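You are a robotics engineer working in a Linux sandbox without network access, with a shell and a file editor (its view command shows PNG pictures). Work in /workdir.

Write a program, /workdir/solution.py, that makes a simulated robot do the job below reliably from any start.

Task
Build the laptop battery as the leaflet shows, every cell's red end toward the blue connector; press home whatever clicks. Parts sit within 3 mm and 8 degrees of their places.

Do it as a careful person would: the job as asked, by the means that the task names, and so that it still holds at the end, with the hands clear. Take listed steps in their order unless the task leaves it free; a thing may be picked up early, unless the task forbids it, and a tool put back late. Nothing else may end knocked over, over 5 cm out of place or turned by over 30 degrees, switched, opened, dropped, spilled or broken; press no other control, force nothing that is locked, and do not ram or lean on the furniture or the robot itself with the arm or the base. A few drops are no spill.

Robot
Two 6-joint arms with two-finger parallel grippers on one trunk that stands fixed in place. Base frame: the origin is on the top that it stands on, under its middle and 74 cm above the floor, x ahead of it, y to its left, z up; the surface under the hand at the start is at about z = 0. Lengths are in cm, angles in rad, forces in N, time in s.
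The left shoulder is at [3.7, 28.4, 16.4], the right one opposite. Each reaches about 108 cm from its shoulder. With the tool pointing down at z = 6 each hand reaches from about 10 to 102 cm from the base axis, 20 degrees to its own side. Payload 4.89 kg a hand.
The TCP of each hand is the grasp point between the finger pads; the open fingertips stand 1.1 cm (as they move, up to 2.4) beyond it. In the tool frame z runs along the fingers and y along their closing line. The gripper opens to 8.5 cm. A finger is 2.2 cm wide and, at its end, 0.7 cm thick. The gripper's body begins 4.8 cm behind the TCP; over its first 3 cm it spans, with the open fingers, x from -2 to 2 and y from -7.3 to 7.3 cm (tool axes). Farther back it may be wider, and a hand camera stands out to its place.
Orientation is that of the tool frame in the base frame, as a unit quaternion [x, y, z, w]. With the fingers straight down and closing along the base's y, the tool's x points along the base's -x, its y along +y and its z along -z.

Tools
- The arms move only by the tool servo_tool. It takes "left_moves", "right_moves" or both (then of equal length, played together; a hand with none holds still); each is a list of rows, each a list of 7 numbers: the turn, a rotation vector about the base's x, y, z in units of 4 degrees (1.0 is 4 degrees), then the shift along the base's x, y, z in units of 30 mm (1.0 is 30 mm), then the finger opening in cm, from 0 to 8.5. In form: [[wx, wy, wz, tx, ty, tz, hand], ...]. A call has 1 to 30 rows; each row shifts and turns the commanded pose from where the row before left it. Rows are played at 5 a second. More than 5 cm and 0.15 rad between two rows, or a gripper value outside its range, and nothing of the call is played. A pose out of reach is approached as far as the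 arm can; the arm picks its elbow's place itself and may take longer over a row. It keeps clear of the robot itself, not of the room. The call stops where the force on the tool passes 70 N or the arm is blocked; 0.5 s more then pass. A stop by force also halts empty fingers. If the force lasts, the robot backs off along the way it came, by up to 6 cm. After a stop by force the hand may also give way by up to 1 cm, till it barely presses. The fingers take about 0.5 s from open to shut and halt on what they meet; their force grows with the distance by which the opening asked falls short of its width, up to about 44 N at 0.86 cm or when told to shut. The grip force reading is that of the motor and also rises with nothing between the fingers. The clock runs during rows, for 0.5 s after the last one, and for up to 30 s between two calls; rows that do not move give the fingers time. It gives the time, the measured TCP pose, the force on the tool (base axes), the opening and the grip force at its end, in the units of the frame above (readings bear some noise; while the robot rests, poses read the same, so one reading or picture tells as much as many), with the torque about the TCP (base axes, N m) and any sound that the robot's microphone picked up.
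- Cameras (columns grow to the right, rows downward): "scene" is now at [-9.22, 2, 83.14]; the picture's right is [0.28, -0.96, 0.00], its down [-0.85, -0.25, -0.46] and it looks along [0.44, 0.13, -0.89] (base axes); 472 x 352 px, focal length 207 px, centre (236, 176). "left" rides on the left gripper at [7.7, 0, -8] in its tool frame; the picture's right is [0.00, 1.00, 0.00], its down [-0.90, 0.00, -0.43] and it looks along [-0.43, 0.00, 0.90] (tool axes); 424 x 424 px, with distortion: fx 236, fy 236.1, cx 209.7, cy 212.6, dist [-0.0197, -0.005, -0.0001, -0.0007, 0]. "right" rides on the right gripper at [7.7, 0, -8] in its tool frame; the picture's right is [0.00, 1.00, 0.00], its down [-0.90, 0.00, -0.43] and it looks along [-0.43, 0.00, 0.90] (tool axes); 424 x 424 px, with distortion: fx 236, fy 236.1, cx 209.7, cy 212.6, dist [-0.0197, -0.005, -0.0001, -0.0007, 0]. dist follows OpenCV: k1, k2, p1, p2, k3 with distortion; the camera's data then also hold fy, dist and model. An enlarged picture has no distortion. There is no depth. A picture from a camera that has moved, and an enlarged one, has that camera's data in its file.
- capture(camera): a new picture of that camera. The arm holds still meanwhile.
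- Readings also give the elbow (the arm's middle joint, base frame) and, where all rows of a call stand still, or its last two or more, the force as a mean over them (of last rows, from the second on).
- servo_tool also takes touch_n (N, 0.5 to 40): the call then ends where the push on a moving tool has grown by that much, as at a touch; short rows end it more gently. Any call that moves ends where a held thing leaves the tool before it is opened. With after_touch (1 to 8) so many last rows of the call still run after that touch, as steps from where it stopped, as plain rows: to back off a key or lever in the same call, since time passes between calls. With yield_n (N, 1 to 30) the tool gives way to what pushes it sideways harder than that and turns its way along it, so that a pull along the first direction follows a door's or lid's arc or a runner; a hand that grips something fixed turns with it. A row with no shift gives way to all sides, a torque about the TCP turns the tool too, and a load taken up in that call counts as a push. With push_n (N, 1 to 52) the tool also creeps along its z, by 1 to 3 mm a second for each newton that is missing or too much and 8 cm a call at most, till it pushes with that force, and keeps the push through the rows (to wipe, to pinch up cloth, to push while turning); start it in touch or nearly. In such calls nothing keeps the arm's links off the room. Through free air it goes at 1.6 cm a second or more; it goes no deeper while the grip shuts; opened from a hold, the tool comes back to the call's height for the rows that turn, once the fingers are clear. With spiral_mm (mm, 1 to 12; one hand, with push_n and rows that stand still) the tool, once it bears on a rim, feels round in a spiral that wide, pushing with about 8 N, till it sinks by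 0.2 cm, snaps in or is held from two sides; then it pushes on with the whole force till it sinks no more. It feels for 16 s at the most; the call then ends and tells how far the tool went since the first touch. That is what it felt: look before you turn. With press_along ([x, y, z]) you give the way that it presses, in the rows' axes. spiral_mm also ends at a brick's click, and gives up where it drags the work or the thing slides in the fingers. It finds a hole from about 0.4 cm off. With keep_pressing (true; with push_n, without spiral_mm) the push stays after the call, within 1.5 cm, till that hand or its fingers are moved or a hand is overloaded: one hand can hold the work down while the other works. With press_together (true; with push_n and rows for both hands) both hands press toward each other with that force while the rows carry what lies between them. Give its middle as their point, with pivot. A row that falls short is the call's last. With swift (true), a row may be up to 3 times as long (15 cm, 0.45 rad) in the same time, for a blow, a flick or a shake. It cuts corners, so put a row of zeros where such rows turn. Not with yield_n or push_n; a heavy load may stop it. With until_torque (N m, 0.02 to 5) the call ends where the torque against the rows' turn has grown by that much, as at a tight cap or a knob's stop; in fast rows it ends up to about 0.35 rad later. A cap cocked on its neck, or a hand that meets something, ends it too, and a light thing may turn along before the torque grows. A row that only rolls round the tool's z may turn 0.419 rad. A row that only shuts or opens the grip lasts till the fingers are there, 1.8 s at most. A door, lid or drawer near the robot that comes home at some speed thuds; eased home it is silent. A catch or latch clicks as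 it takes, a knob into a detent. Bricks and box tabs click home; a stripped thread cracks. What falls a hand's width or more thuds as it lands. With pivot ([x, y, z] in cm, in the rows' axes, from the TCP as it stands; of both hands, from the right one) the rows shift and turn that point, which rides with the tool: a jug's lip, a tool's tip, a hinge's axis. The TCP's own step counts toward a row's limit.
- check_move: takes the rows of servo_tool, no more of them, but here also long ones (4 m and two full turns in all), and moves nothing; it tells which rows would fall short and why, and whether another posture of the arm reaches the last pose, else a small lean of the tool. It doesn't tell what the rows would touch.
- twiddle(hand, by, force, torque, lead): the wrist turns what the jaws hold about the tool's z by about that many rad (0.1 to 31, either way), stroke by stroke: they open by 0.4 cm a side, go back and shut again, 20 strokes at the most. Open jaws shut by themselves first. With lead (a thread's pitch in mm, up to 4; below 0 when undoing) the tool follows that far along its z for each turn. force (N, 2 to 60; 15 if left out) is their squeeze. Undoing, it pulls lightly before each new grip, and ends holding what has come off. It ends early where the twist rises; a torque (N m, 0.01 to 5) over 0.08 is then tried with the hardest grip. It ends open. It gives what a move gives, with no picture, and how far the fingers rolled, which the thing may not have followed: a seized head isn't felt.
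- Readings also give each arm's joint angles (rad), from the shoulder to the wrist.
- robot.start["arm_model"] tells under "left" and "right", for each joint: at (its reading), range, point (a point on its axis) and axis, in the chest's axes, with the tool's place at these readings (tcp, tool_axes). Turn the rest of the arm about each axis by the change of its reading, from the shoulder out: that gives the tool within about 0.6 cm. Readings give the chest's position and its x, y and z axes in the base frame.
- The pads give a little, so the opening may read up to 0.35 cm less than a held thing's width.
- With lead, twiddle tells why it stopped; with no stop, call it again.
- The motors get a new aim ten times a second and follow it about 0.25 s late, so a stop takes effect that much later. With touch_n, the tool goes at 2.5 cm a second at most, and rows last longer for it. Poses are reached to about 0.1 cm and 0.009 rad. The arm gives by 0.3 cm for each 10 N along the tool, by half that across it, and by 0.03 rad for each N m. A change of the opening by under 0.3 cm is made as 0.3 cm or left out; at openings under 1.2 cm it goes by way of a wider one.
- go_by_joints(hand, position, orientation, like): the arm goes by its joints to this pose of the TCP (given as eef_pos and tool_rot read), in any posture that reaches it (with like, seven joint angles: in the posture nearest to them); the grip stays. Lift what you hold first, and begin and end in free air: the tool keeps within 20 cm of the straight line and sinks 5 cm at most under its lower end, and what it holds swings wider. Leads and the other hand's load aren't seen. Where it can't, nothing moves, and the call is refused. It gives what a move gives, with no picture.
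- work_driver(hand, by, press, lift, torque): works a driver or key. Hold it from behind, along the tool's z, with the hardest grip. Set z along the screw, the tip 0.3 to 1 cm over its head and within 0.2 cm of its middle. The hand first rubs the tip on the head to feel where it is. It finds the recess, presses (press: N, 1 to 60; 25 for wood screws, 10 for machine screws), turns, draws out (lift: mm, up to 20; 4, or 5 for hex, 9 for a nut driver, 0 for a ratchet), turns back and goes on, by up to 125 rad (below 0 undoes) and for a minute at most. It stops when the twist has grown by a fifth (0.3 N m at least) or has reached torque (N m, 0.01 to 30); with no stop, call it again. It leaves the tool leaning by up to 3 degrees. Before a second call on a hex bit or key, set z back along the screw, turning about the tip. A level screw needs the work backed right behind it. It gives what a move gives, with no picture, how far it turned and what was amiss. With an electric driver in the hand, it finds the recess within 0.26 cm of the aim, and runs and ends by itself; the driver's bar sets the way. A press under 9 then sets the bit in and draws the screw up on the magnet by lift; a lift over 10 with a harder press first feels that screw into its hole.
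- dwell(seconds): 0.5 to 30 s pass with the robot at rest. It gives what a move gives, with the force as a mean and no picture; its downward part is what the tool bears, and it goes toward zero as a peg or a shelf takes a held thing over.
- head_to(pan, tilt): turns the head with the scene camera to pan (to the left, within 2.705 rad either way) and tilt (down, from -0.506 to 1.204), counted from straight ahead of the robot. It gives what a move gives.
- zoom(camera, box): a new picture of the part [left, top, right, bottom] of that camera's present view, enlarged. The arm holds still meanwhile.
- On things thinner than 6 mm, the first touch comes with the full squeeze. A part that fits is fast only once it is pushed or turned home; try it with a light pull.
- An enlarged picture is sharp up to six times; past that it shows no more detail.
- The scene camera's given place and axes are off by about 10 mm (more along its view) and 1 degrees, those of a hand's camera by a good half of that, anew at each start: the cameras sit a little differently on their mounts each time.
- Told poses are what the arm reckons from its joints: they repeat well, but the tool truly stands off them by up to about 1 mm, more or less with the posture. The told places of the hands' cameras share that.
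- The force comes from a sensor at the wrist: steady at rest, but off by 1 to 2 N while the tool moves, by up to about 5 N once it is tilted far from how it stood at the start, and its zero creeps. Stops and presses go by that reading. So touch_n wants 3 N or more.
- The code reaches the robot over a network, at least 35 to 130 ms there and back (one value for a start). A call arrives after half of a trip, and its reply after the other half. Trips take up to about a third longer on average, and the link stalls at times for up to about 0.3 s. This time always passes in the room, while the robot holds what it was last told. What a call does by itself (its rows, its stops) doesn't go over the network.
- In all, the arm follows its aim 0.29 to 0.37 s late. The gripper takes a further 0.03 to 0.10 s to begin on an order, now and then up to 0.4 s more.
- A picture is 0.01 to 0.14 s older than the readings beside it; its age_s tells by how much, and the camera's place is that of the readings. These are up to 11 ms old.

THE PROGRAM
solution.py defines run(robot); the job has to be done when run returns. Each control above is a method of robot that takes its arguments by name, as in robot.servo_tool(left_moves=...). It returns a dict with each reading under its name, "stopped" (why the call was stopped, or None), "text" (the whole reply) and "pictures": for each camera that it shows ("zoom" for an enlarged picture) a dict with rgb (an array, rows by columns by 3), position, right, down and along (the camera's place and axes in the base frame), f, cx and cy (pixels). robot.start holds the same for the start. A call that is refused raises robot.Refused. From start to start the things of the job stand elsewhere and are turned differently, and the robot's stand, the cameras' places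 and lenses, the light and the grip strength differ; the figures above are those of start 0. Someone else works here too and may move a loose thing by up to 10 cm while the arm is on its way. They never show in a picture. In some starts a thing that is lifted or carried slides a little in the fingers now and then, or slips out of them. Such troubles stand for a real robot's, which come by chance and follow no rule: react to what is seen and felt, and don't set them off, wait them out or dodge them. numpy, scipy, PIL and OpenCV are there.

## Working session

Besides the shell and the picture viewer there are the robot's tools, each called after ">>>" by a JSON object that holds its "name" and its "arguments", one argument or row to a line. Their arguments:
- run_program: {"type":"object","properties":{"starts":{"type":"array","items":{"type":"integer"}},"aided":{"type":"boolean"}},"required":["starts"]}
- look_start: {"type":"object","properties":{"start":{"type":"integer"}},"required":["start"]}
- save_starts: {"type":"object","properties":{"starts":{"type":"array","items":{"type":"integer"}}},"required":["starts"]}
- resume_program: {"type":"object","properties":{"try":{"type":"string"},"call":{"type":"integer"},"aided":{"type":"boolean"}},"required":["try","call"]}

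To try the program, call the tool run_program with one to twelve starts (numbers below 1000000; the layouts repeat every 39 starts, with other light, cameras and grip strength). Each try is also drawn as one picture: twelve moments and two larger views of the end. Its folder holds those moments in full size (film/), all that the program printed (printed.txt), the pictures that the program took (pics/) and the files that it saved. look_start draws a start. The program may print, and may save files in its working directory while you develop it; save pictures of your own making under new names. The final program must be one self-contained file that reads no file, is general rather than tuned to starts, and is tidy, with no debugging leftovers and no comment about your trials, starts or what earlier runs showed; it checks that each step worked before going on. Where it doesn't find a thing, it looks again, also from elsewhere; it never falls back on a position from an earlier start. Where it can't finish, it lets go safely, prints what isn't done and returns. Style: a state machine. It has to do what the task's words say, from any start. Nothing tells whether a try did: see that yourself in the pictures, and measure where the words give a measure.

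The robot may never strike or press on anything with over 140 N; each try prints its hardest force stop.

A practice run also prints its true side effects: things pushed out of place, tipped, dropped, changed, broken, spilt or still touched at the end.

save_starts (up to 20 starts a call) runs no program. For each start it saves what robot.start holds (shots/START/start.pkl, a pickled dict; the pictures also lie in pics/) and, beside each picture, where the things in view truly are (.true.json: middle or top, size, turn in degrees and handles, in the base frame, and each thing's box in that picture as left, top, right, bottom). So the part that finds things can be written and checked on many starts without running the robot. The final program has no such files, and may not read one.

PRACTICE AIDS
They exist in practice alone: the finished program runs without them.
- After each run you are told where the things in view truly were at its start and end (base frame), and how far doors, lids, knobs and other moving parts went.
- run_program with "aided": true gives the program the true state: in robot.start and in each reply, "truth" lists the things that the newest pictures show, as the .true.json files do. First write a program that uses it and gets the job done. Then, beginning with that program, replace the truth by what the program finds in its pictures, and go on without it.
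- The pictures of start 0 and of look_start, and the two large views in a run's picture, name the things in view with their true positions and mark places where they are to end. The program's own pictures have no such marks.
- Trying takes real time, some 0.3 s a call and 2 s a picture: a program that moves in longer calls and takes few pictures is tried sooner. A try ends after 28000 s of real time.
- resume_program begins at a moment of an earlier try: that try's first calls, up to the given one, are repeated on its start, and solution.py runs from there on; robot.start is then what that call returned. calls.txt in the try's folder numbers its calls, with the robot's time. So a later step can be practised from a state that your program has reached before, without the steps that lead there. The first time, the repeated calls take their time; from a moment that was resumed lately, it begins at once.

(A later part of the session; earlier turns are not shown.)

```bash
cd /workdir && cat src/g_task.py | sed -n 520,922p
```

```text
                    height = self.height_under(arm, tips)
                    arm.move(tips.raised(3), step=1.0)
                    if height < 0.45:
                        arm.trim(-height * UP)
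                    if abs(height) < 0.45:
                        break
        return "choose"

    def search(self):
        """Looks round where a part was lost, then all over the bench from several places, till none of its kind is missing."""
        bench, kind = self.bench, self.place.kind
        for view in self.searching_views():
            bench.take_in(view)
            if bench.wanted(kind) <= 0:
                return "choose"
        self.place.searched = True
        if bench.rejected or bench.known(kind):
            bench.rejected = []
            return "choose"
        print("A %s is nowhere to be found." % kind.name)
        return "leave"

    def searching_views(self):
        bench, (lost, self.lost) = self.bench, (self.lost, None)
        if lost is not None:
            arm = self.left if lost[1] - bench.board.p[1] > 13 else self.right
            self.make_way(arm, lost)
            for zenith, azimuth in ((8, 180), (30, 240), (30, 120)):
                if self.look(arm, lost, 30, zenith, azimuth):
                    yield arm.snap(lost, 28)
        for (x, height), u in product(((31, 30), (22, 24), (42, 36)), (0, 18, -18, 36, -36)):
            arm, below = self.left if u < 0 else self.right, vec(x, bench.board.p[1] - u, 0)
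            self.make_way(arm, below)
            stops = arm.route(Pose(below + height * UP, turn(Y, 8) @ DOWN), self.solids(arm))
            if stops:
                arm.move(*stops, opening=OPEN)
                for ahead, aside in product((-10, 12), (-10, 10)):
                    yield arm.snap(below + (ahead, aside, 0), 28)

    # getting hold of a part

    def choose(self):
        """Takes the leaflet's next open place and a part for it."""
        bench = self.bench
        place = self.place = next((place for place in bench.places if not place.filled), None)
        if place is None:
            return "leave"
        if place.upright:
            return "inspect_plate" if place.upright[0].kind is PLATE else "inspect_circuit"
        if place.tries == 0:
            place.snaps_before = self.left.snaps + self.right.snaps
        place.tries += 1
        if place.tries > self.TRIES:
            print("The %s could not be put in." % place)
            return "leave"
        parts = bench.known(place.kind)
        if bench.wanted(place.kind) > 0 and not (place.searched and parts):
            return "search"
        self.part = min(parts, key=lambda part: (part.failures, not bench.over_shell(part.pose.p, 3), part.pose.cm_from(bench.shell)))
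        return "examine"

    def examine(self):
        """Measures the part from close by, and chooses the hand and the grip."""
        bench, part, kind = self.bench, self.part, self.part.kind
        on_left, seen = part.pose.p[1] - bench.board.p[1] > (-14 if kind is CELL else 14), False
        for self.arm in self.arms if on_left else self.arms[::-1]:
            if np.linalg.norm((part.pose.p - self.arm.base)[:2]) > SPAN:
                continue
            if not (kind is COVER and bench.over_shell(part.pose.p, 4)):
                self.sight_shell(self.arm)
            self.make_way(self.arm, part.pose.p)
            views = self.look_closely()
            if not views:
                continue
            pose, support = kind.recognise(part, views, bench)
            if support < (0.36 if bench.over_shell(pose.p) else 0.45):
                return "miss"
            seen, self.lost = True, None
            bench.update(part, self.right_way_up(pose, views))
            bench.note_neighbours(part, views)
            if isinstance(kind, Slab) and kind is not self.place.kind:
                return "choose"
            place, seat = bench.place_of(part)
            if part.inverted:
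                part.pose = (seat or part.pose) @ spin(X, 180)
            elif place and not part.pressed and kind is self.place.kind:
                place.snaps_before = self.place.snaps_before
                self.place, part.pose = place, seat
                return "press"
            fitting = kind is self.place.kind and bench.sighted
            self.grip = self.plan_grip(kind.grips(part.pose, self.place) if fitting else kind.moving_grips(part.pose), part, part.failures)
            if self.grip:
                return "clear_way" if part.failures % 6 == 4 else "pick"
        return "clear_way" if seen or part.proven else "miss"

    def miss(self):
        """Strikes off a part that doesn't show where it was expected; a false sighting does not count as a try."""
        bench, part = self.bench, self.part
        print("The %s is not where it was expected." % part.kind.name)
        bench.strike_off(part)
        self.lost = part.pose.p if self.lost is None else self.lost
        self.place.tries -= bench.wanted(part.kind) <= 0
        return "choose"

    def clear_way(self):
        """No grip has room, or none works: takes another part first, or moves a neighbour away, or pushes this one into the open."""
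        part = self.part
        part.failures += 1
        if part.kind is self.place.kind is PLATE and part.pose.cm_from(self.bench.seats(self.place)[0]) < 1.6:
            return "shove"
        if part.failures == 1 or part.kind is not self.place.kind:
            return "choose"
        neighbours = [other for other in self.bench.neighbours(part) if not (isinstance(other.kind, Slab) and other.proven)]
        if neighbours and part.failures % 2 == 0:
            self.part = min(neighbours, key=lambda other: (other.failures, other.pose.cm_from(part.pose)))
            return "examine"
        return "nudge" if part.proven else "choose"

    def nudge(self):
        """Pushes the part along with the shut fingertips, to where there is room to take it."""
        bench, part = self.bench, self.part
        self.arm = arm = self.left if part.pose.p[1] - bench.board.p[1] > 14 else self.right
        self.make_way(arm, part.pose.p)
        for tips, way in islice(self.pushes(), 6):
            stops = arm.route(tips.raised(3), self.solids(arm), 0, then=[tips, tips.shifted(way)])
            if stops:
                arm.move(*stops, opening=0)
                bench.sighted = bench.sighted and not bench.over_shell(part.pose.p, 5)
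                if arm.feel(tips.raised(-0.2), 4, fast_for=2.0) and arm.pose.p[2] > tips.p[2] + 0.2:
                    raise Trouble("the fingers met something beside the %s" % part.kind.name)
                arm.feel(arm.aim.shifted(way), 10, step=0.3)
                part.pose = part.pose.shifted(unit(way) * max(0, (arm.pose.p - tips.p) @ unit(way) - 0.5))
                part.proven = part.pressed = False
                arm.move(arm.aim.shifted(-0.4 * unit(way)), arm.aim.shifted(-0.4 * unit(way)).raised(HOVER), step=1.0)
                break
        return "choose"

    def shove(self):
        """Pushes a plate that rides with one end on the rim back along its slot, so that it drops in."""
        self.arm = arm = self.right
        bench = self.bench
        self.make_way(arm, bench.shell.p)
        seat = bench.seats(self.place)[0]
        side = np.sign(seat.local(self.part.pose.p)[1])
        flush = seat((0.3, side * (PLATE.size[1] / 2 + PAD_HALF - 0.05), 1.15 if side > 0 else 0.3))
        tips = handy(arm, shut_tips(flush + 1.8 * side * seat.R[:, 1], seat.R[:, 1]))
        self.go(arm, tips.raised(2.5), 0)
        bench.sighted = self.part.pressed = False
        if not arm.feel(tips, 4, fast_for=1.6):
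            arm.feel(tips.shifted(-1.8 * side * seat.R[:, 1]), 5)
            arm.move(arm.aim.shifted(0.5 * side * seat.R[:, 1]), step=0.3)
        arm.move(arm.aim.raised(2.5), step=0.7)
        return "choose"

    def pick(self):
        """Takes the part, from where it lies or from the other hand."""
        arm, part, grip = self.arm, self.part, self.grip
        giver = self.other(arm)
        part.failures += 1
        arm.move(*grip.stops, opening=grip.opening)
        self.aim_again(grip)
        self.take(grip)
        part.failures -= 1
        part.pressed, arm.grip = False, grip
        if giver.grip:
            opening, giver.grip = giver.grip.opening, None
            giver.set_fingers(opening)
            giver.move(giver.aim.shifted(-2 * giver.aim.R[:, 2]), step=0.5)
            giver.move(giver.aim.shifted(-6 * giver.aim.R[:, 2]), step=1.5)
            self.to_post(giver)
        else:
            self.bench.sighted = self.bench.sighted and not self.bench.over_shell(part.pose.p, 1)
            if arm.feel(arm.aim.shifted(1.2 * grip.way_out), 18, step=0.3):
                self.let_go(arm, grip.opening)
                raise Trouble("the %s is caught" % part.kind.name)
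            arm.move(arm.aim.shifted(1.8 * grip.way_out), step=1.0)
        return {"fit": "insert", "pass": "hand_over"}.get(grip.purpose, "set_aside")

    def hand_over(self):
        """Holds a slab that lay flat out to the other hand, which is to take it by its top."""
        giver, taker, bench, part, kind = self.arm, self.other(self.arm), self.bench, self.part, self.part.kind
        toward = giver.side * bench.board.R[:, 0]
        approach = turn(np.cross(toward, UP), 52) @ -UP
        solids, options = self.solids(giver) + self.bases, []
        for (u, v), sign in product(Bench.CLEARINGS, (1, -1)):
            tool = Pose((0, 0, 0), axes(sign * bench.board.R[:, 1], approach))
            tool = tool.shifted(bench.board((u, v, 4.6)) - tool(giver.grip.held.p))
            takes = [grip.tool for grip in kind.fitting_grips(tool @ giver.grip.held, self.place) if grip.from_above]
            if giver.clearance(tool, giver.width, solids, giver.load) > 1 and any(taker.clearance(t, 6, solids) > 1.5 for t in takes):
                options.append((tool.cm_from(giver.aim) / 15 + abs(giver.roll(tool)) / 90 + abs(u - 14) / 10, tool))
        options.sort(key=lambda option: option[0])
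        stops = next(filter(None, (self.low_route(giver, tool) for _, tool in options[2 * part.failures:] or options)), None)
        part.failures += 1
        if stops is None:
            raise Trouble("no room to hand the %s over" % kind.name)
        giver.move(*stops, step=2.5)
        part.pose = giver.part_pose
        self.to_post(taker)
        self.arm, views = taker, []
        for swing in (-25, 25) if kind is PLATE else ():
            if self.look(taker, part.pose.p, 19, 60, bearing(toward) + swing, 30, views):
                views.append(taker.snap(part.pose.p, kind.field))
        pose, support = fit(kind, part.pose, views, vec(0.3, 0.2, 0.3, 6, 5, 2), giver.pose.R, 0.5)
        part.pose = pose if support > 0.3 else part.pose
        self.grip = self.plan_grip(kind.fitting_grips(part.pose, self.place), part)
        if self.grip is None:
            raise Trouble("the other hand cannot take the %s" % kind.name)
        part.failures -= 1
        return "pick"

    def set_aside(self):
        """Puts the part down on a clear stretch of the board, rolled over if the grip is for that."""
        arm, bench, part, grip = self.arm, self.bench, self.part, self.arm.grip
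        wanted = part.kind is self.place.kind
        spots = self.clear_spots(grip)
        spots = spots[min(3 * part.failures, len(spots) // 2):][:30]
        part.failures += 1
        for tool in chain(filter(self.workable, spots) if wanted and grip.purpose == "move" else (), spots):
            stops = self.low_route(arm, tool.raised(3), then=[tool])
            if stops and self.is_free(tool, stops):
                self.put_down(arm, 3.4)
                part.failures, part.inverted = 0, part.inverted and grip.purpose != "roll"
                if part.kind is COVER:
                    bench.places[-1].upright = [place for place in bench.places if isinstance(place.kind, Slab)]
                return "examine" if wanted and grip.purpose == "roll" else "choose"
        self.put_down(arm, arm.part_pose.p[2] - bench.ground(arm.part_pose.p))
        raise Trouble("no room to put the %s aside" % part.kind.name)

    # putting it in

    def insert(self):
        """Carries the part to its place and lowers it in by feel."""
        arm, bench, part, kind = self.arm, self.bench, self.part, self.part.kind
        for _ in range(2):
            self.sight_shell(arm)
            seat = (self.seat_for(arm.grip) or [None])[0]
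            stops = seat and self.low_route(arm, arm.grip.tool_at(seat).raised(kind.entry + 1.2), kind.size[0] < 10)
            if not stops:
                raise Trouble("no way to the place of the %s" % kind.name)
            arm.move(*stops, step=2.5)
            self.check_hold()
            bench.sighted = False
            if not arm.feel(arm.grip.tool_at(seat).raised(kind.entry + 0.1), 5, step=0.25) and self.feel_in(seat):
                if kind.slide:
                    arm.feel(arm.aim.shifted(kind.slide * bench.shell.R[:, 1]), 4, step=0.06)
                part.pose = seat
                self.let_go(arm, arm.grip.width + kind.release)
                return "press"
            arm.move(arm.aim.raised(2), step=1.0)
            if kind is COVER:
                break
        part.failures += 1
        raise Trouble("the %s does not go in" % kind.name)

    def press(self):
        """Feels with shut fingers how high the part stands, and presses it home where it is made to snap or sits tight."""
        arm, part, kind = self.arm, self.part, self.part.kind
        self.heights = []
        for x in kind.press_points:
            tips = self.tips_on(x)
            self.go(arm, tips.raised(2.5), 0)
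            self.bench.sighted = False
            height = self.height_under(arm, tips)
            force = 52 if kind.snaps and not self.snapped else 20 if height > 0.12 else 0
            if force and -0.4 < height < kind.caught + 0.25:
                arm.push(force, tips.p[2] - 0.4)
                arm.move(tips.raised(height + 0.7), step=0.5)
                height = self.height_under(arm, tips)
            self.heights.append(height)
            arm.move(tips.raised(2.5), step=1.0)
        part.pressed = True
        return "check"

    def check(self):
        """Judges whether the part is home: by its snap, by how high it stands, and by sight where it has play."""
        arm, bench, place, part, kind = self.arm, self.bench, self.place, self.part, self.part.kind
        home = all(abs(height) < 0.28 for height in self.heights)
        if kind.snaps:
            home = self.snapped
            part.inverted = kind is CLAMP and not home and abs(self.heights[0]) < 0.12
        elif home and kind.play is not None:
            twin = bench.shell.inverse() @ part.pose
            self.sight_shell(arm)
            seat = bench.shell @ twin
            if not self.look(arm, seat.p, 19, 3, bearing(-bench.board.R[:, 1]), 60):
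                raise Trouble("no view of the %s" % kind.name)
            part.pose, support = fit(kind, seat, [arm.snap(seat.p, kind.field)], vec(0.3, 0.2, 0.01, 0.5, 0.5, 3), seat.R, 0.5)
            off = np.abs(seat.local(part.pose.p)[:2])
            home = np.all(off < kind.play) and part.pose.degrees_from(seat) < 6 and support > (0.4 if kind is CIRCUIT else 0.6)
        if home:
            place.filled = True
            bench.parts.remove(part)
        else:
            print("The %s is not home." % kind.name)
            part.proven = False
        return "choose"

    # keeping the thin parts upright

    def inspect_circuit(self):
        """Looks down on the protection board to see whether it leans in its channel."""
        self.arm = arm = self.right
        bench, circuit = self.bench, self.place.upright[0]
        self.sight_shell(arm)
        self.make_way(arm, bench.shell.p)
        seat = bench.seats(circuit)[0]
        if circuit.corrections < 8 and self.look(arm, seat.p, 19, 3, bearing(-bench.board.R[:, 1]), 60):
            self.overhang = CIRCUIT.overhang(arm.snap(seat.p, CIRCUIT.field), seat)
            if abs(self.overhang) > 0.125:
                circuit.corrections += 1
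                return "prop_up"
        self.place.upright.pop(0)
        return "choose"

    def prop_up(self):
        """Sets the shut fingertips on the leaning board's top edge, between two clamps, and draws it upright."""
        arm, bench = self.arm, self.bench
        seat = bench.seats(self.place.upright[0])[0]
        tips = handy(arm, shut_tips(seat((-1.0, self.overhang, CIRCUIT.size[2] / 2)), seat.R[:, 0]))
        back = -1.3 * self.overhang * seat.R[:, 1]
        self.go(arm, tips.raised(2.5), 0)
        bench.sighted = False
        self.height_under(arm, tips)
        pressing = arm.aim.raised(-0.1)
        arm.play([pressing] + arm.sweep(pressing, pressing.shifted(back), step=0.08) + [pressing.shifted(back)] * 2)
        arm.move(arm.aim.raised(0.5), step=0.15)
        arm.move(arm.aim.raised(2), step=1.0)
        return "choose"

    def inspect_plate(self):
        """Looks along a contact plate in the shell to see whether it has come to lean, or has left its slot."""
        self.arm = arm = self.right
        bench, plate = self.bench, self.place.upright[0]
        self.sight_shell(arm)
        self.make_way(arm, bench.shell.p)
        seat = bench.seats(plate)[0]
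        if plate.corrections < 8 and self.look(arm, seat((0, -1.3, 0.5)), 17, 45, bearing(-bench.shell.R[:, 1]), 0):
            pose, support = STANDING_PLATE.measure(seat, [arm.snap(seat((0, -1.0, 0.6)), 5.5)])
            self.lean = np.degrees(np.arcsin(pose.R[:, 2] @ seat.R[:, 0]))
            if support < 0.5 or abs(self.lean) > 4.5:
                plate.corrections += 1
                if support >= 0.5 and plate.corrections % 3:
                    return "straighten"
                plate.filled = False
                bench.parts.append(Part(PLATE, seat))
                return "choose"
        self.place.upright.pop(0)
        return "choose"

    def straighten(self):
        """Sets the open fingers astride the leaning plate's near top corner, which stands clear, and pushes it upright."""
        arm, bench = self.arm, self.bench
        seat = bench.seats(self.place.upright[0])[0]
        tips = handy(arm, shut_tips(seat((0, -1.9 - PAD_HALF, 0.58)), seat.R[:, 1]))
        self.go(arm, tips.raised(2.5), 1.5)
        bench.sighted = False
        arm.feel(tips, 4, fast_for=1.6)
        if arm.pose.p[2] < tips.p[2] + 0.15:
            arm.feel(tips.shifted(seat.R @ vec(-np.sign(self.lean) * arm.width / 2, 0.1, 0)), 4, step=0.08)
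            arm.move(tips, step=0.15)
        arm.move(tips.raised(2.5), step=0.7)
        return "choose"

    # trouble and the end

    def recover(self):
        """Backs the hands off and sees what they still hold, so that the job can be taken up again from what is seen."""
        held = any(arm.grip for arm in self.arms)
        for arm in sorted(self.arms, key=lambda arm: arm.grip is not None):
            if not arm.is_at(arm.aim, 0.2, 1):
                arm.play(arm.sweep(arm.aim, arm.pose, step=1.0))
            if arm.grip:
                arm.set_fingers(0)
                if not arm.has(arm.grip):
                    self.note_fall(arm.part_pose)
                    arm.grip = None
            if arm.station is None and arm.pose.p[2] < TRAVEL_HEIGHT + 3:
                if arm.grip is None:
                    arm.set_fingers(max(arm.opening, arm.width + 0.6))
                outward = square_to(arm.aim.p - arm.base, UP) * max(0, 2.5 - arm.elbow_room(arm.aim))
                arm.feel(backed_off(arm.aim, 2.5).shifted(outward), 20, step=0.4)
        if self.bench is None:
            return "survey"
        self.bench.sighted = False
        holder = next((arm for arm in self.arms if arm.grip), None)
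        if holder:
            self.to_post(self.other(holder))
            self.arm = holder
            return "set_aside"
        return "examine" if held else "choose" if self.place else "calibrate"

    def leave(self):
        """Puts down what is still held and takes both hands clear of the work."""
        if self.bench is not None:
            for arm in sorted(self.arms, key=lambda arm: (arm.grip is None, arm.station == "overhead")):
                if arm.grip:
                    self.put_down(arm, arm.part_pose.p[2] - self.bench.ground(arm.part_pose.p))
                self.to_post(arm)
        return "end"


def run(robot):
    Assembly(robot).run()
```

```bash
cd /workdir && sed -n 1,400p src/e_parts.py
```

```text
# ---------------------------------------------------------------- the parts
# A part's own axes are the shell's axes once it is in its place.

class Grip:
    """A way to hold a part, and what that is for: to "fit" it, to "move", to "roll" it over or to "pass" it on."""

    def __init__(self, kind, part_pose, purpose, cost, pad_end, approach, closing, landing=None):
        self.kind, self.part_pose, self.purpose, self.cost = kind, part_pose, purpose, cost
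        self.width = 2 * kind.extent(closing)
        askew = purpose == "move" and max(abs(closing)) < 0.99
        self.narrowest = min(kind.size) if askew else self.width        # a part that is taken askew may turn square
        hand = Pose(pad_end - fingertip(self.width) * approach, np.column_stack([np.cross(closing, approach), closing, approach]))
        self.held = hand.inverse()                                      # the part's pose in the tool's frame
        self.landing = -part_pose.R[2] if landing is None else landing  # its own way that is down when it is put aside
        self.flush = pad_end @ approach > kind.boundary(approach)       # whether the fingertips reach past its underside
        self.grounded = False                                           # and have to be felt down onto what bears it
        self.sidelong = False                                           # whether the hand comes in from the side
        self.opening = self.stops = None

    def tool_at(self, part_pose):
        return part_pose @ self.held.inverse()

    @property
    def tool(self):
        return self.tool_at(self.part_pose)

    @property
    def from_above(self):
        return self.tool.R[2, 2] < -0.62

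    @property
    def way_out(self):
        """The way that the hand comes and goes, within the plane of the pads."""
        _, closing, approach = self.tool.R.T
        return square_to(-approach * (1, 1, 0.6) if self.sidelong else UP, closing)

    @property
    def bite(self):
        """How much of a pad, in square cm, lies against the part."""
        pad = [(x, 0, fingertip(self.width) - z) for x, z in product(np.arange(-1.05, 1.1, 0.1), np.arange(0.05, 2, 0.1))]
        return 0.01 * np.sum(self.kind.solid(self.held).distance(pad) < 0)

    @property
    def landing_height(self):
        """How high the part's middle is when it, or else the pad, first touches what it is put aside on."""
        pad = hand_solids(self.held.inverse(), self.width)[0]
        return max(self.kind.extent(self.landing), np.max(pad.corners() @ self.landing))


def lowest_axis(pose):
    """The own axis of a pose, with its sign, that points most nearly down."""
    index = np.argmax(np.abs(pose.R[2]))
    return -np.sign(pose.R[2, index]) * np.eye(3)[index]


def laid_flat(pose):
    """The pose turned the least so that one of its own axes points straight down."""
    down = pose.R @ lowest_axis(pose)
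    return pose.turned(turn(np.cross(down, -UP) + 1e-9, angle_between(down, -UP)), pose.p)


def top_up(pose):
    """Of the poses of a part whose top and bottom are alike, the one with its z the higher."""
    return pose if pose.R[2, 2] >= 0 else pose @ spin(X, 180)


def toward_robot(direction):
    return bearing(-direction if direction[0] > 0 else direction)


class Kind:
    """What all parts of one kind have in common."""

    name, size, tint = "", None, ""
    closing = Y                 # the own axis along which the fingers close to put it in
    depth = 0.6                 # how far the fingertips then reach below its top
    leans, shifts = (0,), (0,)  # how the hand may lean about the closing line for that, and stand off its middle
    skews = (0,)                # how far off square the fingers may close on it, only to move it
    slacks = (1.1, 0.6)         # how much wider than the part the fingers open to reach for it
    release = 0.5               # and to let go of it in the shell
    twins = (0, 180)            # turns about its z after which it looks the same
    entry = 1.3                 # height over its seat at which it can first meet something
    caught = 0.28               # if it stops higher than this over its seat, it has missed its place
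    gentle = 4                  # the force with which it is felt in
    steps = vec(0.09, 0.09, 2)  # the steps along, across and round in which its place is felt for
    lead = 0.12                 # where it gets lower by this much, it is taken to be nearer its place
    slide = 0                   # how far it is then slid toward the far side, out of the way of the upper shell's wall
    snaps = False               # whether it has to be pressed home
    play = None                 # how far along and across it may be seen off its seat, if that has to be looked at
    press_points = (0,)         # where along its x the fingertips press or feel its top
    field, leeway = 8.0, 180    # the span of a close picture, and how far a side view may swing
    free = vec(0.6, 0.6, 0.5, 6, 6, 10)

    def __init__(self):
        self.points = skin(np.outer(self.size, (-0.5, 0.5)), 0.8)

    # shape

    def solid(self, pose):
        return Solid(pose, self.size)

    def extent(self, direction):
        """How far the part reaches from its middle in one of its own directions."""
        return np.abs(direction) @ self.size / 2

    def boundary(self, direction):
        """How far it is from its middle to its surface in one of its own directions."""
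        return np.min(self.size / 2 / np.maximum(np.abs(direction), 1e-6))

    def aligned(self, pose, seat):
        """Whether it lies so nearly square to a seat that it comes right when it is pressed."""
        return pose.degrees_from(seat) < 16

    # seeing it

    def outlines(self, view, pose):
        """Convex pieces of the model: own points, the tint that sets it off, and whether it has more or less of it."""
        return [(corners(self.size), self.tint, 1)]

    def spot(self, view, bench):
        """Rough poses of the parts of this kind that a picture shows."""
        return []

    def measure(self, pose, views, reach=0.6):
        return fit(self, pose, views, self.free, reach=reach)

    def astray(self, pose, view):
        """Its pose, if a view shows it elsewhere along its own length, which its long sides don't tell; else None."""
        half = int(self.size[0] / 2)
        fits = [fit(self, pose.shifted(shift * pose.R[:, 0]), [view], vec(0.5, 0.05, 0.05, 0.3, 1, 0.3), pose.R, 0.6)
                for shift in range(-half, half + 1)]
        best, support = max(fits, key=lambda result: result[1])
        return best if support > fits[half][1] + 0.12 and best.cm_from(pose) > 0.5 else None

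    def sides(self, pose):
        """The ways, as azimuths, from which it is looked at besides from above."""
        return (180,)

    def candidates(self, pose, views, bench):
        """Poses near the given one that may be the part's, each with how well the views bear it out."""
        starts = [pose] + [spotted for spotted in self.spot(views[0], bench) if 0.3 < spotted.cm_from(pose) < 5]
        return [self.measure(start.raised(rise), views, 0.9) for start in starts
                for rise in ((0, 1, -1) if bench.over_shell(start.p, 2) else (0,))]

    def named(self, pose, views):
        """Of the poses that have the same outline, the one that the part is to be known by."""
        return pose

    def recognise(self, part, views, bench):
        """The part's pose, and how well the views bear that out."""
        fits = [bench.lay(self, views, *result) for result in self.candidates(part.pose, views, bench)]
        fits = [(pose, support * (1 if bench.bears(part, pose) else 0.6)) for pose, support in fits
                if not bench.accounted_for(self, pose, but=part)]
        pose, support = max(fits, key=lambda result: result[1] + 0.1 * (laid_flat(result[0]).degrees_from(result[0]) < 1),
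                            default=(part.pose, 0.0))
        elsewhere = self.astray(pose, views[0])
        if elsewhere and not bench.accounted_for(self, elsewhere, but=part):
            pose, support = bench.lay(self, views, *self.measure(elsewhere, views))
        return self.named(pose, views), support

    # holding it

    def holds(self, pose, purpose, cost, closing, down, reach, leans=(0,), shifts=(0,)):
        """Grips that close along one own direction and come along another, till the fingertips are reach past the middle."""
        for sign, lean, shift in product((1, -1), leans, shifts):
            pad_end = down * (reach - PAD_HALF * abs(np.sin(np.radians(lean)))) + shift * np.cross(closing, down)
            yield Grip(self, pose, purpose, cost + abs(lean) / 12 + abs(shift), pad_end, turn(closing, lean) @ down, sign * closing)

    def fitting_grips(self, pose, place):
        reach = (place.depth or self.depth) - self.size[2] / 2
        return self.holds(pose, "fit", 0, self.closing, -UP, reach, self.leans, self.shifts)

    def righting_grips(self, pose):
        """Grips for a part that does not lie as it is to go in."""
        return []

    def moving_grips(self, pose):
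        for axis, skew in product(np.eye(3), self.skews):
            if abs(axis @ pose.R[2]) < 0.6 and 2 * self.extent(axis) < 7.5:
                down = square_to(-pose.R[2], axis)
                closing, half, cost = turn(down, skew) @ axis, self.boundary(down), 10 + abs(skew) / 8
                if half < 0.3:
                    yield from self.holds(pose, "move", cost, closing, down, half + 0.1, (0,), (0, 0.6, -0.6, 1.5, -1.5))
                    continue
                for depth, shallow in ((min(1.1, 2 * half - 0.12), 0), (0.5, 2))[:1 + (half > 0.5)]:
                    grips = self.holds(pose, "move", cost + shallow, closing, down, depth - half, (0, 15, -15, 30, -30), (0, 0.6, -0.6))
                    yield from (grip for grip in grips if grip.bite > 0.3)

    def grips(self, pose, place):
        return [*self.fitting_grips(pose, place), *self.righting_grips(pose), *self.moving_grips(pose)]


class Slab(Kind):
    """A thin part that goes in on edge; its bottom tapers."""

    TAPER = vec(0.11, 0.11, 0.18)
    passing_shifts = (0,)   # where along it one hand may hold it out to the other

    def ends(self, pose):
        """Frames in the middles of both ends of its upper face, with x outward, y toward its top and z out of the face."""
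        thin, long = np.eye(3)[np.argsort(self.size)[[0, 2]]]
        face = thin * np.sign(thin @ pose.R[2])
        return [pose @ Pose((end + face) * self.size / 2, np.column_stack([end, UP, face])) for end in (long, -long)]

    def uprightness(self, end, view):
        """How much better one of its ends fits a view as it is than upside down."""
        half, (cut, _, rise) = self.size[2] / 2, self.TAPER
        outline = np.array([(-0.5, half), (0, half), (0, rise - half), (-cut, -half), (-0.5, -half)])
        return outline_merit(view, end, outline) - outline_merit(view, end, outline * (1, -1))

    def righting_grips(self, pose):
        """If it lies flat: grips across its top and bottom edges, from which the other hand can take it."""
        down = -pose.R[2]
        if max(abs(down[2]), abs(down[np.argmax(self.size)])) > 0.35:
            return []
        return self.holds(pose, "pass", 3, square_to(UP, down), down, self.boundary(down) + 0.1, (0,), self.passing_shifts)


class Plate(Slab):
    name, size, tint = "contact plate", vec(0.12, 4.6, 1.8), "bright"
    leans, slacks, entry, caught, press_points, leeway = (0, 12, -12), (1.0, 0.6), 1.2, 0.55, (), 60
    slide, play, passing_shifts, DOMES = 0.17, (0.55, 0.3), (0, 0.4, -0.4), 1.1

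    def solid(self, pose):
        return Solid(pose, (0.25, 4.6, 1.8))

    def extent(self, direction):
        return max(super().extent(direction), 0.125)

    def domes(self, side):
        return [np.vstack([ring((side * x, y, 0), r, Y, UP, 16) for x, r in ((0.06, 0.44), (0.125, 0.22))])
                for y in (-self.DOMES, self.DOMES)]

    def outlines(self, view, pose):
        facing = unit(pose.local(view.camera.p))
        pieces = []
        if pose.R[2, 2] > 0.7 and facing[2] > 0.3:
            pieces.append((corners(self.size * (1, 1, 0), (0, 0, 0.9)), "bright", 1))
        if abs(facing[0]) > 0.22:
            pieces += [(dome, "gold", 1) for dome in self.domes(np.sign(facing[0]))] + [(corners(self.size), "bright", 0)]
        return pieces

    def dome_pairs(self, view, z, slack):
        domes = [middle for middle, area, _ in view.blobs(view.tint("gold") > 0.3, z) if 0.05 < area < 1.0]
        return [(a, b) for i, a in enumerate(domes) for b in domes[:i] if abs(np.linalg.norm(a - b) - 2 * self.DOMES) < slack]

    def spot(self, view, bench):
        for a, b in self.dome_pairs(view, bench.top + 0.8, 0.33):
            yield Pose((a + b) / 2, axes(square_to(view.camera.p - a, unit(a - b)), UP))
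        for _, _, outline in view.blobs(view.tint("pale") > 1.8, bench.top + 1.8):
            middle, length, width, heading = rectangle(outline)
            if abs(length - self.size[1]) < 0.5 and width < 0.45 and bench.over_shell(middle):
                yield flat_pose(middle - 0.9 * UP, heading - 90)

    def sides(self, pose):
        front = bearing(pose.R[:, 0] * np.sign(pose.R[2, 0] + 0.3) + 1e-3 * pose.R[:, 2])
        return front - 35, front + 35

    def candidates(self, pose, views, bench):
        if bench.over_shell(pose.p):
            standing, support = fit(STANDING_PLATE, flat_pose(pose.p, bearing(pose.R[:, 1]) - 90), views, vec(0.6, 0.6, 0.6, 8, 0.1, 10), pose.R)
            yield standing, support - 0.25
        else:
            yield self.measure(pose, views, 0.4)
        domes = self.locate_domes(pose, views)
        if domes is None:
            return
        along = unit(domes[1] - domes[0])
        for tip in range(-75, 91, 15):
            start = Pose(domes.mean(axis=0), axes(np.cross(along, UP), square_to(UP, along)) @ turn(Y, tip))
            start = start.shifted(-0.09 * np.sign(start.local(views[-1].camera.p)[0]) * start.R[:, 0])
            if start.p[2] - self.extent(start.R[2]) > bench.ground(start.p) - 0.35:
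                yield fit(self, start, views, vec(0.1, 0.1, 0.1, 2, 8, 2), start.R, 0.2)

    def locate_domes(self, pose, views):
        """Where the pair of domes nearest to pose is, by the views that agree best about it; or None."""
        sightings = [[(view, np.array(pair)) for pair in self.dome_pairs(view, pose.p[2], 0.6)] for view in views]
        found = []
        for these, those in combinations(sightings, 2):
            for (view_a, a), (view_b, b) in product(these, those):
                b = b if (a[1] - a[0]) @ (b[1] - b[0]) > 0 else b[::-1]
                domes, gaps = triangulate(view_a, view_a.project(a), view_b, view_b.project(b))
                off, misfit = np.linalg.norm(domes.mean(axis=0) - pose.p), abs(np.linalg.norm(domes[1] - domes[0]) - 2 * self.DOMES)
                if gaps.max() < 0.3 and misfit < 0.3 and off < 4:
                    found.append((off + 3 * (gaps.max() + misfit), domes))
        return min(found, key=lambda result: result[0], default=(0, None))[1]

    def named(self, pose, views):
        pose = top_up(pose)
        return pose if pose.local(views[-1].camera.p)[0] > 0 else pose @ spin(UP, 180)


class StandingPlate(Plate):
    """A plate as it shows in the shell, which its faces mirror: its top and, end-on, what of its end is over the rim."""

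    def outlines(self, view, pose):
        facing = unit(pose.local(view.camera.p))[1]
        top = corners(self.size * (1, 1, 0), (0, 0, 0.9))
        end = corners((self.size[0], 0, 1.0), (0, np.sign(facing) * self.size[1] / 2, 0.4))
        return [(piece, "bright", 1) for piece in ((top, end) if abs(facing) > 0.55 else (top,))]

    def measure(self, pose, views, reach=0.2):
        starts = [pose @ Pose((shift, 0, 0), turn(Y, lean)) for shift in (0, 0.18, -0.18) for lean in (0, 9, -9)]
        pose, support = max((fit(self, start, views, vec(0.2, 0.05, 0.05, 0.5, 10, 3), pose.R, reach) for start in starts),
                            key=lambda result: result[1])
        top = pose([(0, y, 0.9) for y in np.linspace(-2.1, 2.1, 30)])
        pale = [(view.saturation < 0.3) & (view.value > 0.5 * np.percentile(view.value, 85)) for view in views]
        return pose, support * np.mean([view.sample(mask.astype(float), view.project(top)) for view, mask in zip(views, pale)])


class Cell(Kind):
    name, size, tint = "cell", vec(6.5, 1.8, 1.8), "cell"
    depth, leans, shifts, twins, entry, caught, field = 1.2, (0, 10, -10), (0, 0.4, -0.4), (0,), 2.1, 1.3, 10.0
    free = vec(0.8, 0.8, 0.6, 8, 8, 12)
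    ROLLS = (0, 15, -15, 28, -28)

    def solid(self, pose):
        return Solid(pose, self.size, cylinder=True)

    def extent(self, direction):
        return 3.25 * abs(direction[0]) + 0.9 * np.hypot(*direction[1:])

    def aligned(self, pose, seat):
        return angle_between(pose.R[:, 0], seat.R[:, 0]) < 16

    def outlines(self, view, pose):
        def tube(*xs):
            return np.vstack([ring((x, 0, 0), 0.89, Y, UP) for x in xs])
        return [(tube(-3.25, 3.16), "cell", 1), (tube(2.2, 3.16), "red", 1)]

    def measure(self, pose, views, reach=0.6):
        pose, support = super().measure(pose, views, reach)
        return Pose(pose.p, axes(pose.R[:, 0], square_to(UP, pose.R[:, 0]))), support

    def spot(self, view, bench):
        body = np.array([(-x, y, 0) for x in np.linspace(1, 5.6, 10) for y in (-0.6, 0, 0.6)])
        fitted = [Solid(cell.pose @ Pose((2.7, 0, 0)), (1.1, 1.5, 1.5)) for cell in bench.fitted((self,))]
        for band, area, _ in view.blobs((view.tint("red") > 0.5) & ~view.covered(fitted, 0.3), bench.top + 0.9):
            if 0.7 < area < 7:
                band = bench.settle(view, band, 0.9)
                green = np.array([view.sample(view.tint("green"), view.project(flat_pose(band, yaw)(body))).mean()
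                                  for yaw in range(0, 360, 4)])
                peaks = [i for i in np.flatnonzero(green > 0.6) if np.argmax(np.roll(green, 5 - i)[:11]) == 5]
                fits = [self.measure(flat_pose(band, 4 * i) @ Pose((-2.7, 0, 0)), [view], 0.9) for i in peaks]
                pose, support = max(fits, key=lambda result: result[1], default=(None, 0.0))
                if support > 0.35:
                    yield pose

    def fitting_grips(self, pose, place):
        for roll in self.ROLLS:
            yield from self.holds(pose @ spin(X, roll), "fit", abs(roll) / 12, Y, -UP, self.depth - 0.9, self.leans, self.shifts)

    def moving_grips(self, pose):
        for roll in self.ROLLS:
            yield from self.holds(pose @ spin(X, roll), "move", 10 + abs(roll) / 12, Y, -UP, 0.45,
                                  (0, 20, -20, 32, -32, 42, -42), (0, 1.4, -1.4))
        yield from self.holds(pose, "move", 16, X, -UP, 0.4, (0, 20, -20, 36, -36))
        for grip in self.holds(pose, "move", 17, X, -UP, 0.72, (41, -41), (0.5, -0.5)):
            grip.sidelong = True
            yield grip
        yield from self.holds(pose, "move", 18, Y, -UP, 0.08, (0,), (0, 1.4, -1.4))
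        for roll in self.ROLLS:
            yield from self.holds(pose @ spin(X, roll), "move", 20 + abs(roll) / 12, X, -UP, -0.2 - abs(roll) / 100)


class Box(Kind):
    """A part that is a plain box of one colour, and may lie on any of its faces."""

    free = vec(0.5, 0.5, 0.6, 15, 15, 15)
    FACES = (np.eye(3), turn(X, 90), turn(Y, 90))
    TIPS = [np.eye(3)] + [turn(axis, degrees) for axis in (X, Y) for degrees in (22, -22, 45, -45)]
    ROLL = 78

    def patches(self, view, z):
        """The patches of a close picture that may be this part, as View.blobs gives them."""
        least = 0.4 * np.prod(np.sort(self.size)[:2])
        return [blob for blob in view.blobs(view.mask(self.tint, 0.5, cv2.MORPH_CLOSE, 9), z) if blob[1] > least]

    def candidates(self, pose, views, bench):
        yield self.measure(pose, views, 0.6)
        patches = [min(self.patches(view, pose.p[2]), key=lambda patch: np.linalg.norm(patch[0] - pose.p), default=None) for view in views]
        if None in patches:
            return
        shapes = [view.project(patch[2]).astype(np.float32) for view, patch in zip(views, patches)]
        middles = [vec(m["m10"], m["m01"])[None] / max(m["m00"], 1e-6) for m in map(cv2.moments, shapes)]
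        middle = np.mean([triangulate(views[i - 1], middles[i - 1], views[i], middles[i])[0][0] for i in range(len(views))], axis=0)
        if not np.linalg.norm(middle - pose.p) < 4:
            return
        heading, body = rectangle(patches[0][2])[3], bevelled(self.size, 0.06)

        def overlap(guess):
            total = 0
            for view, shape in zip(views, shapes):
                hull = cv2.convexHull(view.project(guess(body)).astype(np.float32))
                both = cv2.intersectConvexConvex(hull, shape)[0]
                total += both / (cv2.contourArea(hull) + cv2.contourArea(shape) - both)
            return total
```

```bash
cd /workdir && sed -n 400,663p src/e_parts.py
```

```text
        guesses = [max((Pose(middle, turn(UP, heading + yaw) @ tip @ face) for yaw in range(0, 360, 10)), key=overlap)
                   for tip in self.TIPS for face in self.FACES]
        for guess in guesses[:3] + sorted(guesses[3:], key=overlap)[-3:]:
            yield self.measure(guess, views, 0.25 + 0.05 * max(self.size))

    def named(self, pose, views):
        return top_up(pose)

    def righting_grips(self, pose):
        down = lowest_axis(pose)
        side = np.eye(3)[np.argmin(self.size[:2])]
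        for aim in (side, -side) if down[2] > 0.5 else () if down[2] < -0.5 else (-UP,):
            closing = np.cross(down, aim)
            landing = turn(closing, self.ROLL) @ down
            for rank, lean in enumerate((35, 43, 28)):
                approach = turn(closing, lean) @ down
                pad = np.cross(approach, closing) * PAD_HALF
                lowest = (self.extent(down) - 0.12 - abs(pad @ down), self.extent(landing) - abs(pad @ landing), 0)
                pad_end = np.linalg.solve(np.array([down, landing, closing]), lowest)
                for sign in (1, -1):
                    yield Grip(self, pose, "roll", 3 + rank, pad_end, approach, sign * closing, landing)


class Block(Box):
    """A small box that goes in with its marked face up."""

    field, skews, slacks, gentle, snaps = 6.0, (0, 20, -20, 40, -40), (0.9, 0.5), 10, True

    def outlines(self, view, pose):
        return [(bevelled(self.size, 0.06), self.tint, 1)]

    def spot(self, view, bench):
        small, middling, large = np.sort(self.size)
        for middle, area, outline in view.blobs(view.mask(self.tint, 0.4), bench.top + small / 2):
            _, length, width, heading = rectangle(outline)
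            if 0.2 < area / (middling * large) < 2.6 and width > 0.75 * small and length < 1.7 * np.linalg.norm(self.size):
                yield flat_pose(bench.settle(view, middle, small / 2), heading)

    def sides(self, pose):
        return 140, 220

    def marked(self, view, pixels):
        """Which of the pixels have the colour of its mark."""
        raise NotImplementedError

    def plainness(self, view, pose, marked):
        """How plainly its top face shows the mark, given which points of that face have the mark's colour."""
        return marked.mean()

    def marking(self, view, pose):
        """How plainly its top face shows the mark; None if that face is not in plain view."""
        face = pose([(x, y, self.size[2] / 2) for x in np.linspace(-0.42, 0.42, 15) * self.size[0]
                     for y in np.linspace(-0.42, 0.42, 25) * self.size[1]])
        pixels = view.project(face)
        if unit(view.camera.p - pose.p) @ pose.R[:, 2] < 0.25 or not view.inside(pixels).all():
            return None
        own = view.sample(view.tint(self.tint), pixels) > 0.5
        marked = self.marked(view, pixels) & ~own
        return self.plainness(view, pose, marked) if own.mean() > 0.3 and (own | marked).mean() > 0.7 else None

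    def orient(self, pose, views):
        """The pose with its z out of the marked face; None if neither end face shows."""
        ends = (pose, pose @ spin(X, 180))
        shares = [max((s for s in (self.marking(view, end) for view in views) if s is not None), default=None) for end in ends]
        if shares[0] is None and shares[1] is None:
            return None
        return ends[int(np.argmax([0.1 if share is None else share for share in shares]))]

    def named(self, pose, views):
        return self.orient(pose, views) or pose


class Fuse(Block):
    name, size, tint = "thermal fuse", vec(1.2, 0.7, 1.4), "gold"
    depth, shifts, entry = 0.5, (0, 0.3, -0.3), 0.9

    def marked(self, view, pixels):
        return view.sample(view.saturation, pixels) < 0.4

    def plainness(self, view, pose, marked):
        """By how much both pads are paler than the strip between them."""
        patch = np.array([(x, y, self.size[2] / 2) for x, y in product((-0.06, 0, 0.06), repeat=2)])
        spots = np.array([[patch + (x + pad, y, 0) for pad in (0, -0.32, 0.32)] for x, y in product((-0.09, 0, 0.09), repeat=2)])
        between, *pads = view.sample(view.saturation, view.project(pose(spots))).mean(axis=2).T
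        return np.max(between - np.maximum(*pads))


class Connector(Block):
    name, size, tint = "connector", vec(1.2, 2.4, 2.2), "blue"
    depth, shifts, entry = 0.6, (0, 0.3, -0.3), 1.1

    def marked(self, view, pixels):
        return view.sample(view.rgb[..., 0] - 0.9 * view.rgb[..., 2], pixels) > 0


class Circuit(Slab, Box):
    name, size, tint = "protection board", vec(12.0, 0.3, 1.9), "circuit"
    depth, slacks, release, entry, caught, press_points, field, leeway = 0.45, (1.0, 0.6), 0.36, 1.2, 0.55, (-4, 4), 15.0, 60
    steps, play, passing_shifts = vec(0.12, 0.09, 0.7), (0.24, 0.4), (3.2, -3.2, 4.2, -4.2, 5, -5)
    free = vec(0.8, 0.8, 0.4, 10, 10, 6)

    def outlines(self, view, pose):
        points = np.vstack([corners(self.size - self.TAPER * UP, self.TAPER * UP / 2), corners(self.size - 2 * self.TAPER * (1, 1, 0))])
        facing = unit(pose.local(view.camera.p))
        if abs(facing[1]) < 0.2:
            points[points[:, 2] * facing[2] < 0, 0] *= 0.85
        return [(points, self.tint, 1)]

    def patches(self, view, z):
        for level in (0.25, 0.55, 0.75, 0.9):
            for blob in view.blobs(view.mask(self.tint, level, pixels=2), z):
                _, length, width, _ = rectangle(blob[2])
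                if 10.5 < length < 14.5 and width < 2.9:
                    yield blob

    def spot(self, view, bench):
        for _, _, outline in self.patches(view, bench.top + 0.95):
            middle, _, _, heading = rectangle(outline)
            yield flat_pose(bench.settle(view, middle, 0.95), heading)

    def sides(self, pose):
        return (toward_robot(np.cross(pose.R[:, 0], UP)),)

    def overhang(self, view, seat):
        """How far across from its seat its top edge, the lightest green there, shows in a view from above."""
        across = np.arange(-55, 56) / 100
        pixels = view.project(seat([[(x, y, self.size[2] / 2) for x in np.linspace(-5.5, 5.5, 45)] for y in across]))
        lightness = view.sample(view.tint("green") * view.value, pixels).mean(axis=1)
        return across[15:-15][np.argmax(np.convolve(lightness, np.ones(31), "valid"))]

    def moving_grips(self, pose):
        yield from super().moving_grips(pose)
        down = square_to(-pose.R[2], X)
        yield from self.holds(pose, "move", 12, np.cross(X, down), down, self.extent(down) - 0.12, (0,), (0, 2, -2, 4, -4))


class Clamp(Box):
    name, size, tint = "cell clamp", vec(1.6, 3.4, 0.4), "bright"
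    closing, depth, release, entry, gentle, snaps, field = X, 0.45, 0.6, 0.7, 8, True, 6.0

    def aligned(self, pose, seat):
        """Its round peg does not turn it square."""
        return super().aligned(pose, seat) and abs(bearing(pose.R[:, 0] @ seat.R)) < 4

    def outlines(self, view, pose):
        facing = unit(pose.local(view.camera.p))[2]
        hole = [(ring((0, 0, 0.2 * np.sign(facing)), 0.16, X, Y, 12), "bright", -1)] if abs(facing) > 0.4 else []
        return [(corners(self.size), "bright", 1)] + hole

    def measure(self, pose, views, reach=0.6):
        pose, support = super().measure(pose, views, reach)
        inside = pose(skin(np.outer(self.size, (-0.35, 0.35)), 0.3))
        return pose, support * np.mean([view.sample(view.saturation, view.project(inside)) < 0.25 for view in views])

    def patches(self, view, z):
        for level in (1.22, 1.6, 2.2):
            for blob in view.blobs(view.mask("pale", level, pixels=max(2, int(0.22 * view.scale(view.at_height(vec(212, 212), z))))), z):
                _, length, width, _ = rectangle(blob[2])
                if 1.3 < length < 4.6 and 0.3 < width < 2.4 and blob[1] > 0.72 * length * width:
                    yield blob

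    def spot(self, view, bench):
        for _, _, outline in self.patches(view, bench.top + 1.1):
            middle, length, width, heading = rectangle(outline)
            if 2.9 < length < 4.2 and 1.2 < width < 2.2:
                yield flat_pose(bench.settle(view, middle, 1.1) - 0.1 * UP, wrap(heading, 180) - 90)

    def righting_grips(self, pose):
        """If it is upside down: grips by its ends with a corner of the pads, to tip it past its edge so that it falls over."""
        if pose.R[2, 2] > -0.7:
            yield from super().righting_grips(pose)
            return
        for closing, lean in product((Y, -Y), (46, 48)):
            approach = turn(closing, lean) @ UP
            pad_end = 0.1 * UP - 0.3 * np.cross(closing, UP) - PAD_HALF * np.cross(approach, closing)
            yield Grip(self, pose, "roll", 3, pad_end, approach, -closing, turn(closing, 110) @ UP)


class LevelClamp(Clamp):
    """A clamp as it shows on the board, from which its sides can't be told: by its uppermost face."""

    def outlines(self, view, pose):
        down = lowest_axis(pose)
        return [(corners(self.size * (1 - np.abs(down)), -down * self.size / 2), "bright", 1)] + super().outlines(view, pose)[1:]


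class Cover(Kind):
    name, size, tint = "upper shell", vec(24.18, 5.6, 1.7), "dark"
    depth, slacks, release, twins, entry, caught, field, leeway = 1.1, (1.4, 0.8), 1.0, (0,), 1.9, 0.25, 29.0, 60
    gentle, snaps, press_points = 8, True, (0, -8, 8)
    steps, lead = vec(0.07, 0.05, 0.25), 0.6
    free = vec(0.8, 0.8, 0.6, 6, 6, 5)
    LABEL_SIZE, LABEL_MIDDLE = vec(14.46, 4.03, 0), vec(-1.99, 0, 0.85)

    def outlines(self, view, pose):
        return [(corners(self.size), "dark", 1), (corners(self.LABEL_SIZE, self.LABEL_MIDDLE), "dark", -1)]

    def measure(self, pose, views, reach=0.6):
        """Starts from that of the two poses with the label in the same place whose long end lies on dark."""
        long_end = [(x, y, 0.85) for x in np.linspace(9.5, 11.7, 6) for y in (-2.2, -1.2, 0, 1.2, 2.2)]
        poses = (pose, pose.turned(turn(pose.R[:, 2], 180), pose(self.LABEL_MIDDLE)))
        shades = [sum(view.sample(view.value, view.project(pose(long_end))).mean() for view in views) for pose in poses]
        return super().measure(poses[int(shades[1] < 0.9 * shades[0])], views, reach)

    def spot(self, view, bench):
        light = (view.value > 0.56 * np.percentile(view.value, 85)) & (view.saturation < 0.35)
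        light = cv2.morphologyEx(light.astype(np.uint8), cv2.MORPH_OPEN, np.ones((2, 2))) > 0
        for _, area, outline in view.blobs(light, bench.top + 1.7):
            middle, length, width, heading = rectangle(outline)
            if abs(length - self.LABEL_SIZE[0]) < 1.8 and abs(width - self.LABEL_SIZE[1]) < 0.8 and area > 0.6 * length * width:
                pose, support = self.measure(flat_pose(bench.settle(view, middle, 1.7), heading) @ Pose(-self.LABEL_MIDDLE), [view], 0.9)
                if support > 0.35:
                    yield pose

    def sides(self, pose):
        return (toward_robot(pose.R[:, 1]),)

    def moving_grips(self, pose):
        for reach in (0.25, -0.2):
            yield from self.holds(pose, "move", 10 - 4 * reach, Y, -UP, reach, (0, 15, -15), (0, 3, -3))


PLATE, CELL, FUSE, CONNECTOR, CIRCUIT, CLAMP, COVER = LOOSE_KINDS = (
    Plate(), Cell(), Fuse(), Connector(), Circuit(), Clamp(), Cover())
STANDING_PLATE, LEVEL_CLAMP = StandingPlate(), LevelClamp()


class Place:
    """One place in the shell that a part is to take."""

    def __init__(self, kind, middle, depth=None, upright=()):
        self.kind, self.seat = kind, Pose(middle)
        self.depth = depth              # of the grip, where the shell leaves less room than usual
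        self.upright = list(upright)    # the places of the thin parts that are to be seen upright before this one is filled
        self.filled, self.tries, self.corrections = False, 0, 0
        self.searched = False           # whether all the bench has been searched for its part
        self.snaps_before = 0           # how many snaps had been heard when it was begun

    def __str__(self):
        return "%s at (%.1f, %.1f) cm from the shell's middle" % (self.kind.name, *self.seat.p[:2])


def leaflet_steps():
    """The places in the leaflet's order."""
    plates = [Place(PLATE, (slot, MIDDLE_RIB, 1.1), depth=0.38 if slot == SLOTS[0] else None) for slot in SLOTS]
    cells = [Place(CELL, (bay, row, 1.1), upright=plates if (bay, row) == (BAYS[0], ROWS[0]) else ()) for row in ROWS for bay in BAYS]
    fuse, connector = Place(FUSE, (10.88, -1.595, 1.4), upright=plates[3:]), Place(CONNECTOR, (10.88, 0.635, 1.5))
    circuit = Place(CIRCUIT, (BAYS[1], 2.365, 1.15), upright=plates[1:3])
    clamps = [Place(CLAMP, (peg, MIDDLE_RIB, 2.23), upright=[circuit] if peg == PEGS[0] else ()) for peg in PEGS]
    cover = Place(COVER, (0.02, 0, 1.85), upright=[*plates, circuit])
    return [*plates, *cells, fuse, connector, circuit, *clamps, cover]


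class Part:
    """A loose part that has been seen."""

    def __init__(self, kind, pose):
        self.kind, self.pose = kind, pose
        self.failures = 0
        self.proven = False     # whether it has been recognised from close by
        self.doubted = None     # its pose when it last seemed to have moved
        self.pressed = False    # whether it has been pressed where it lies now
        self.inverted = False   # whether it is upside down, though it doesn't look it
```

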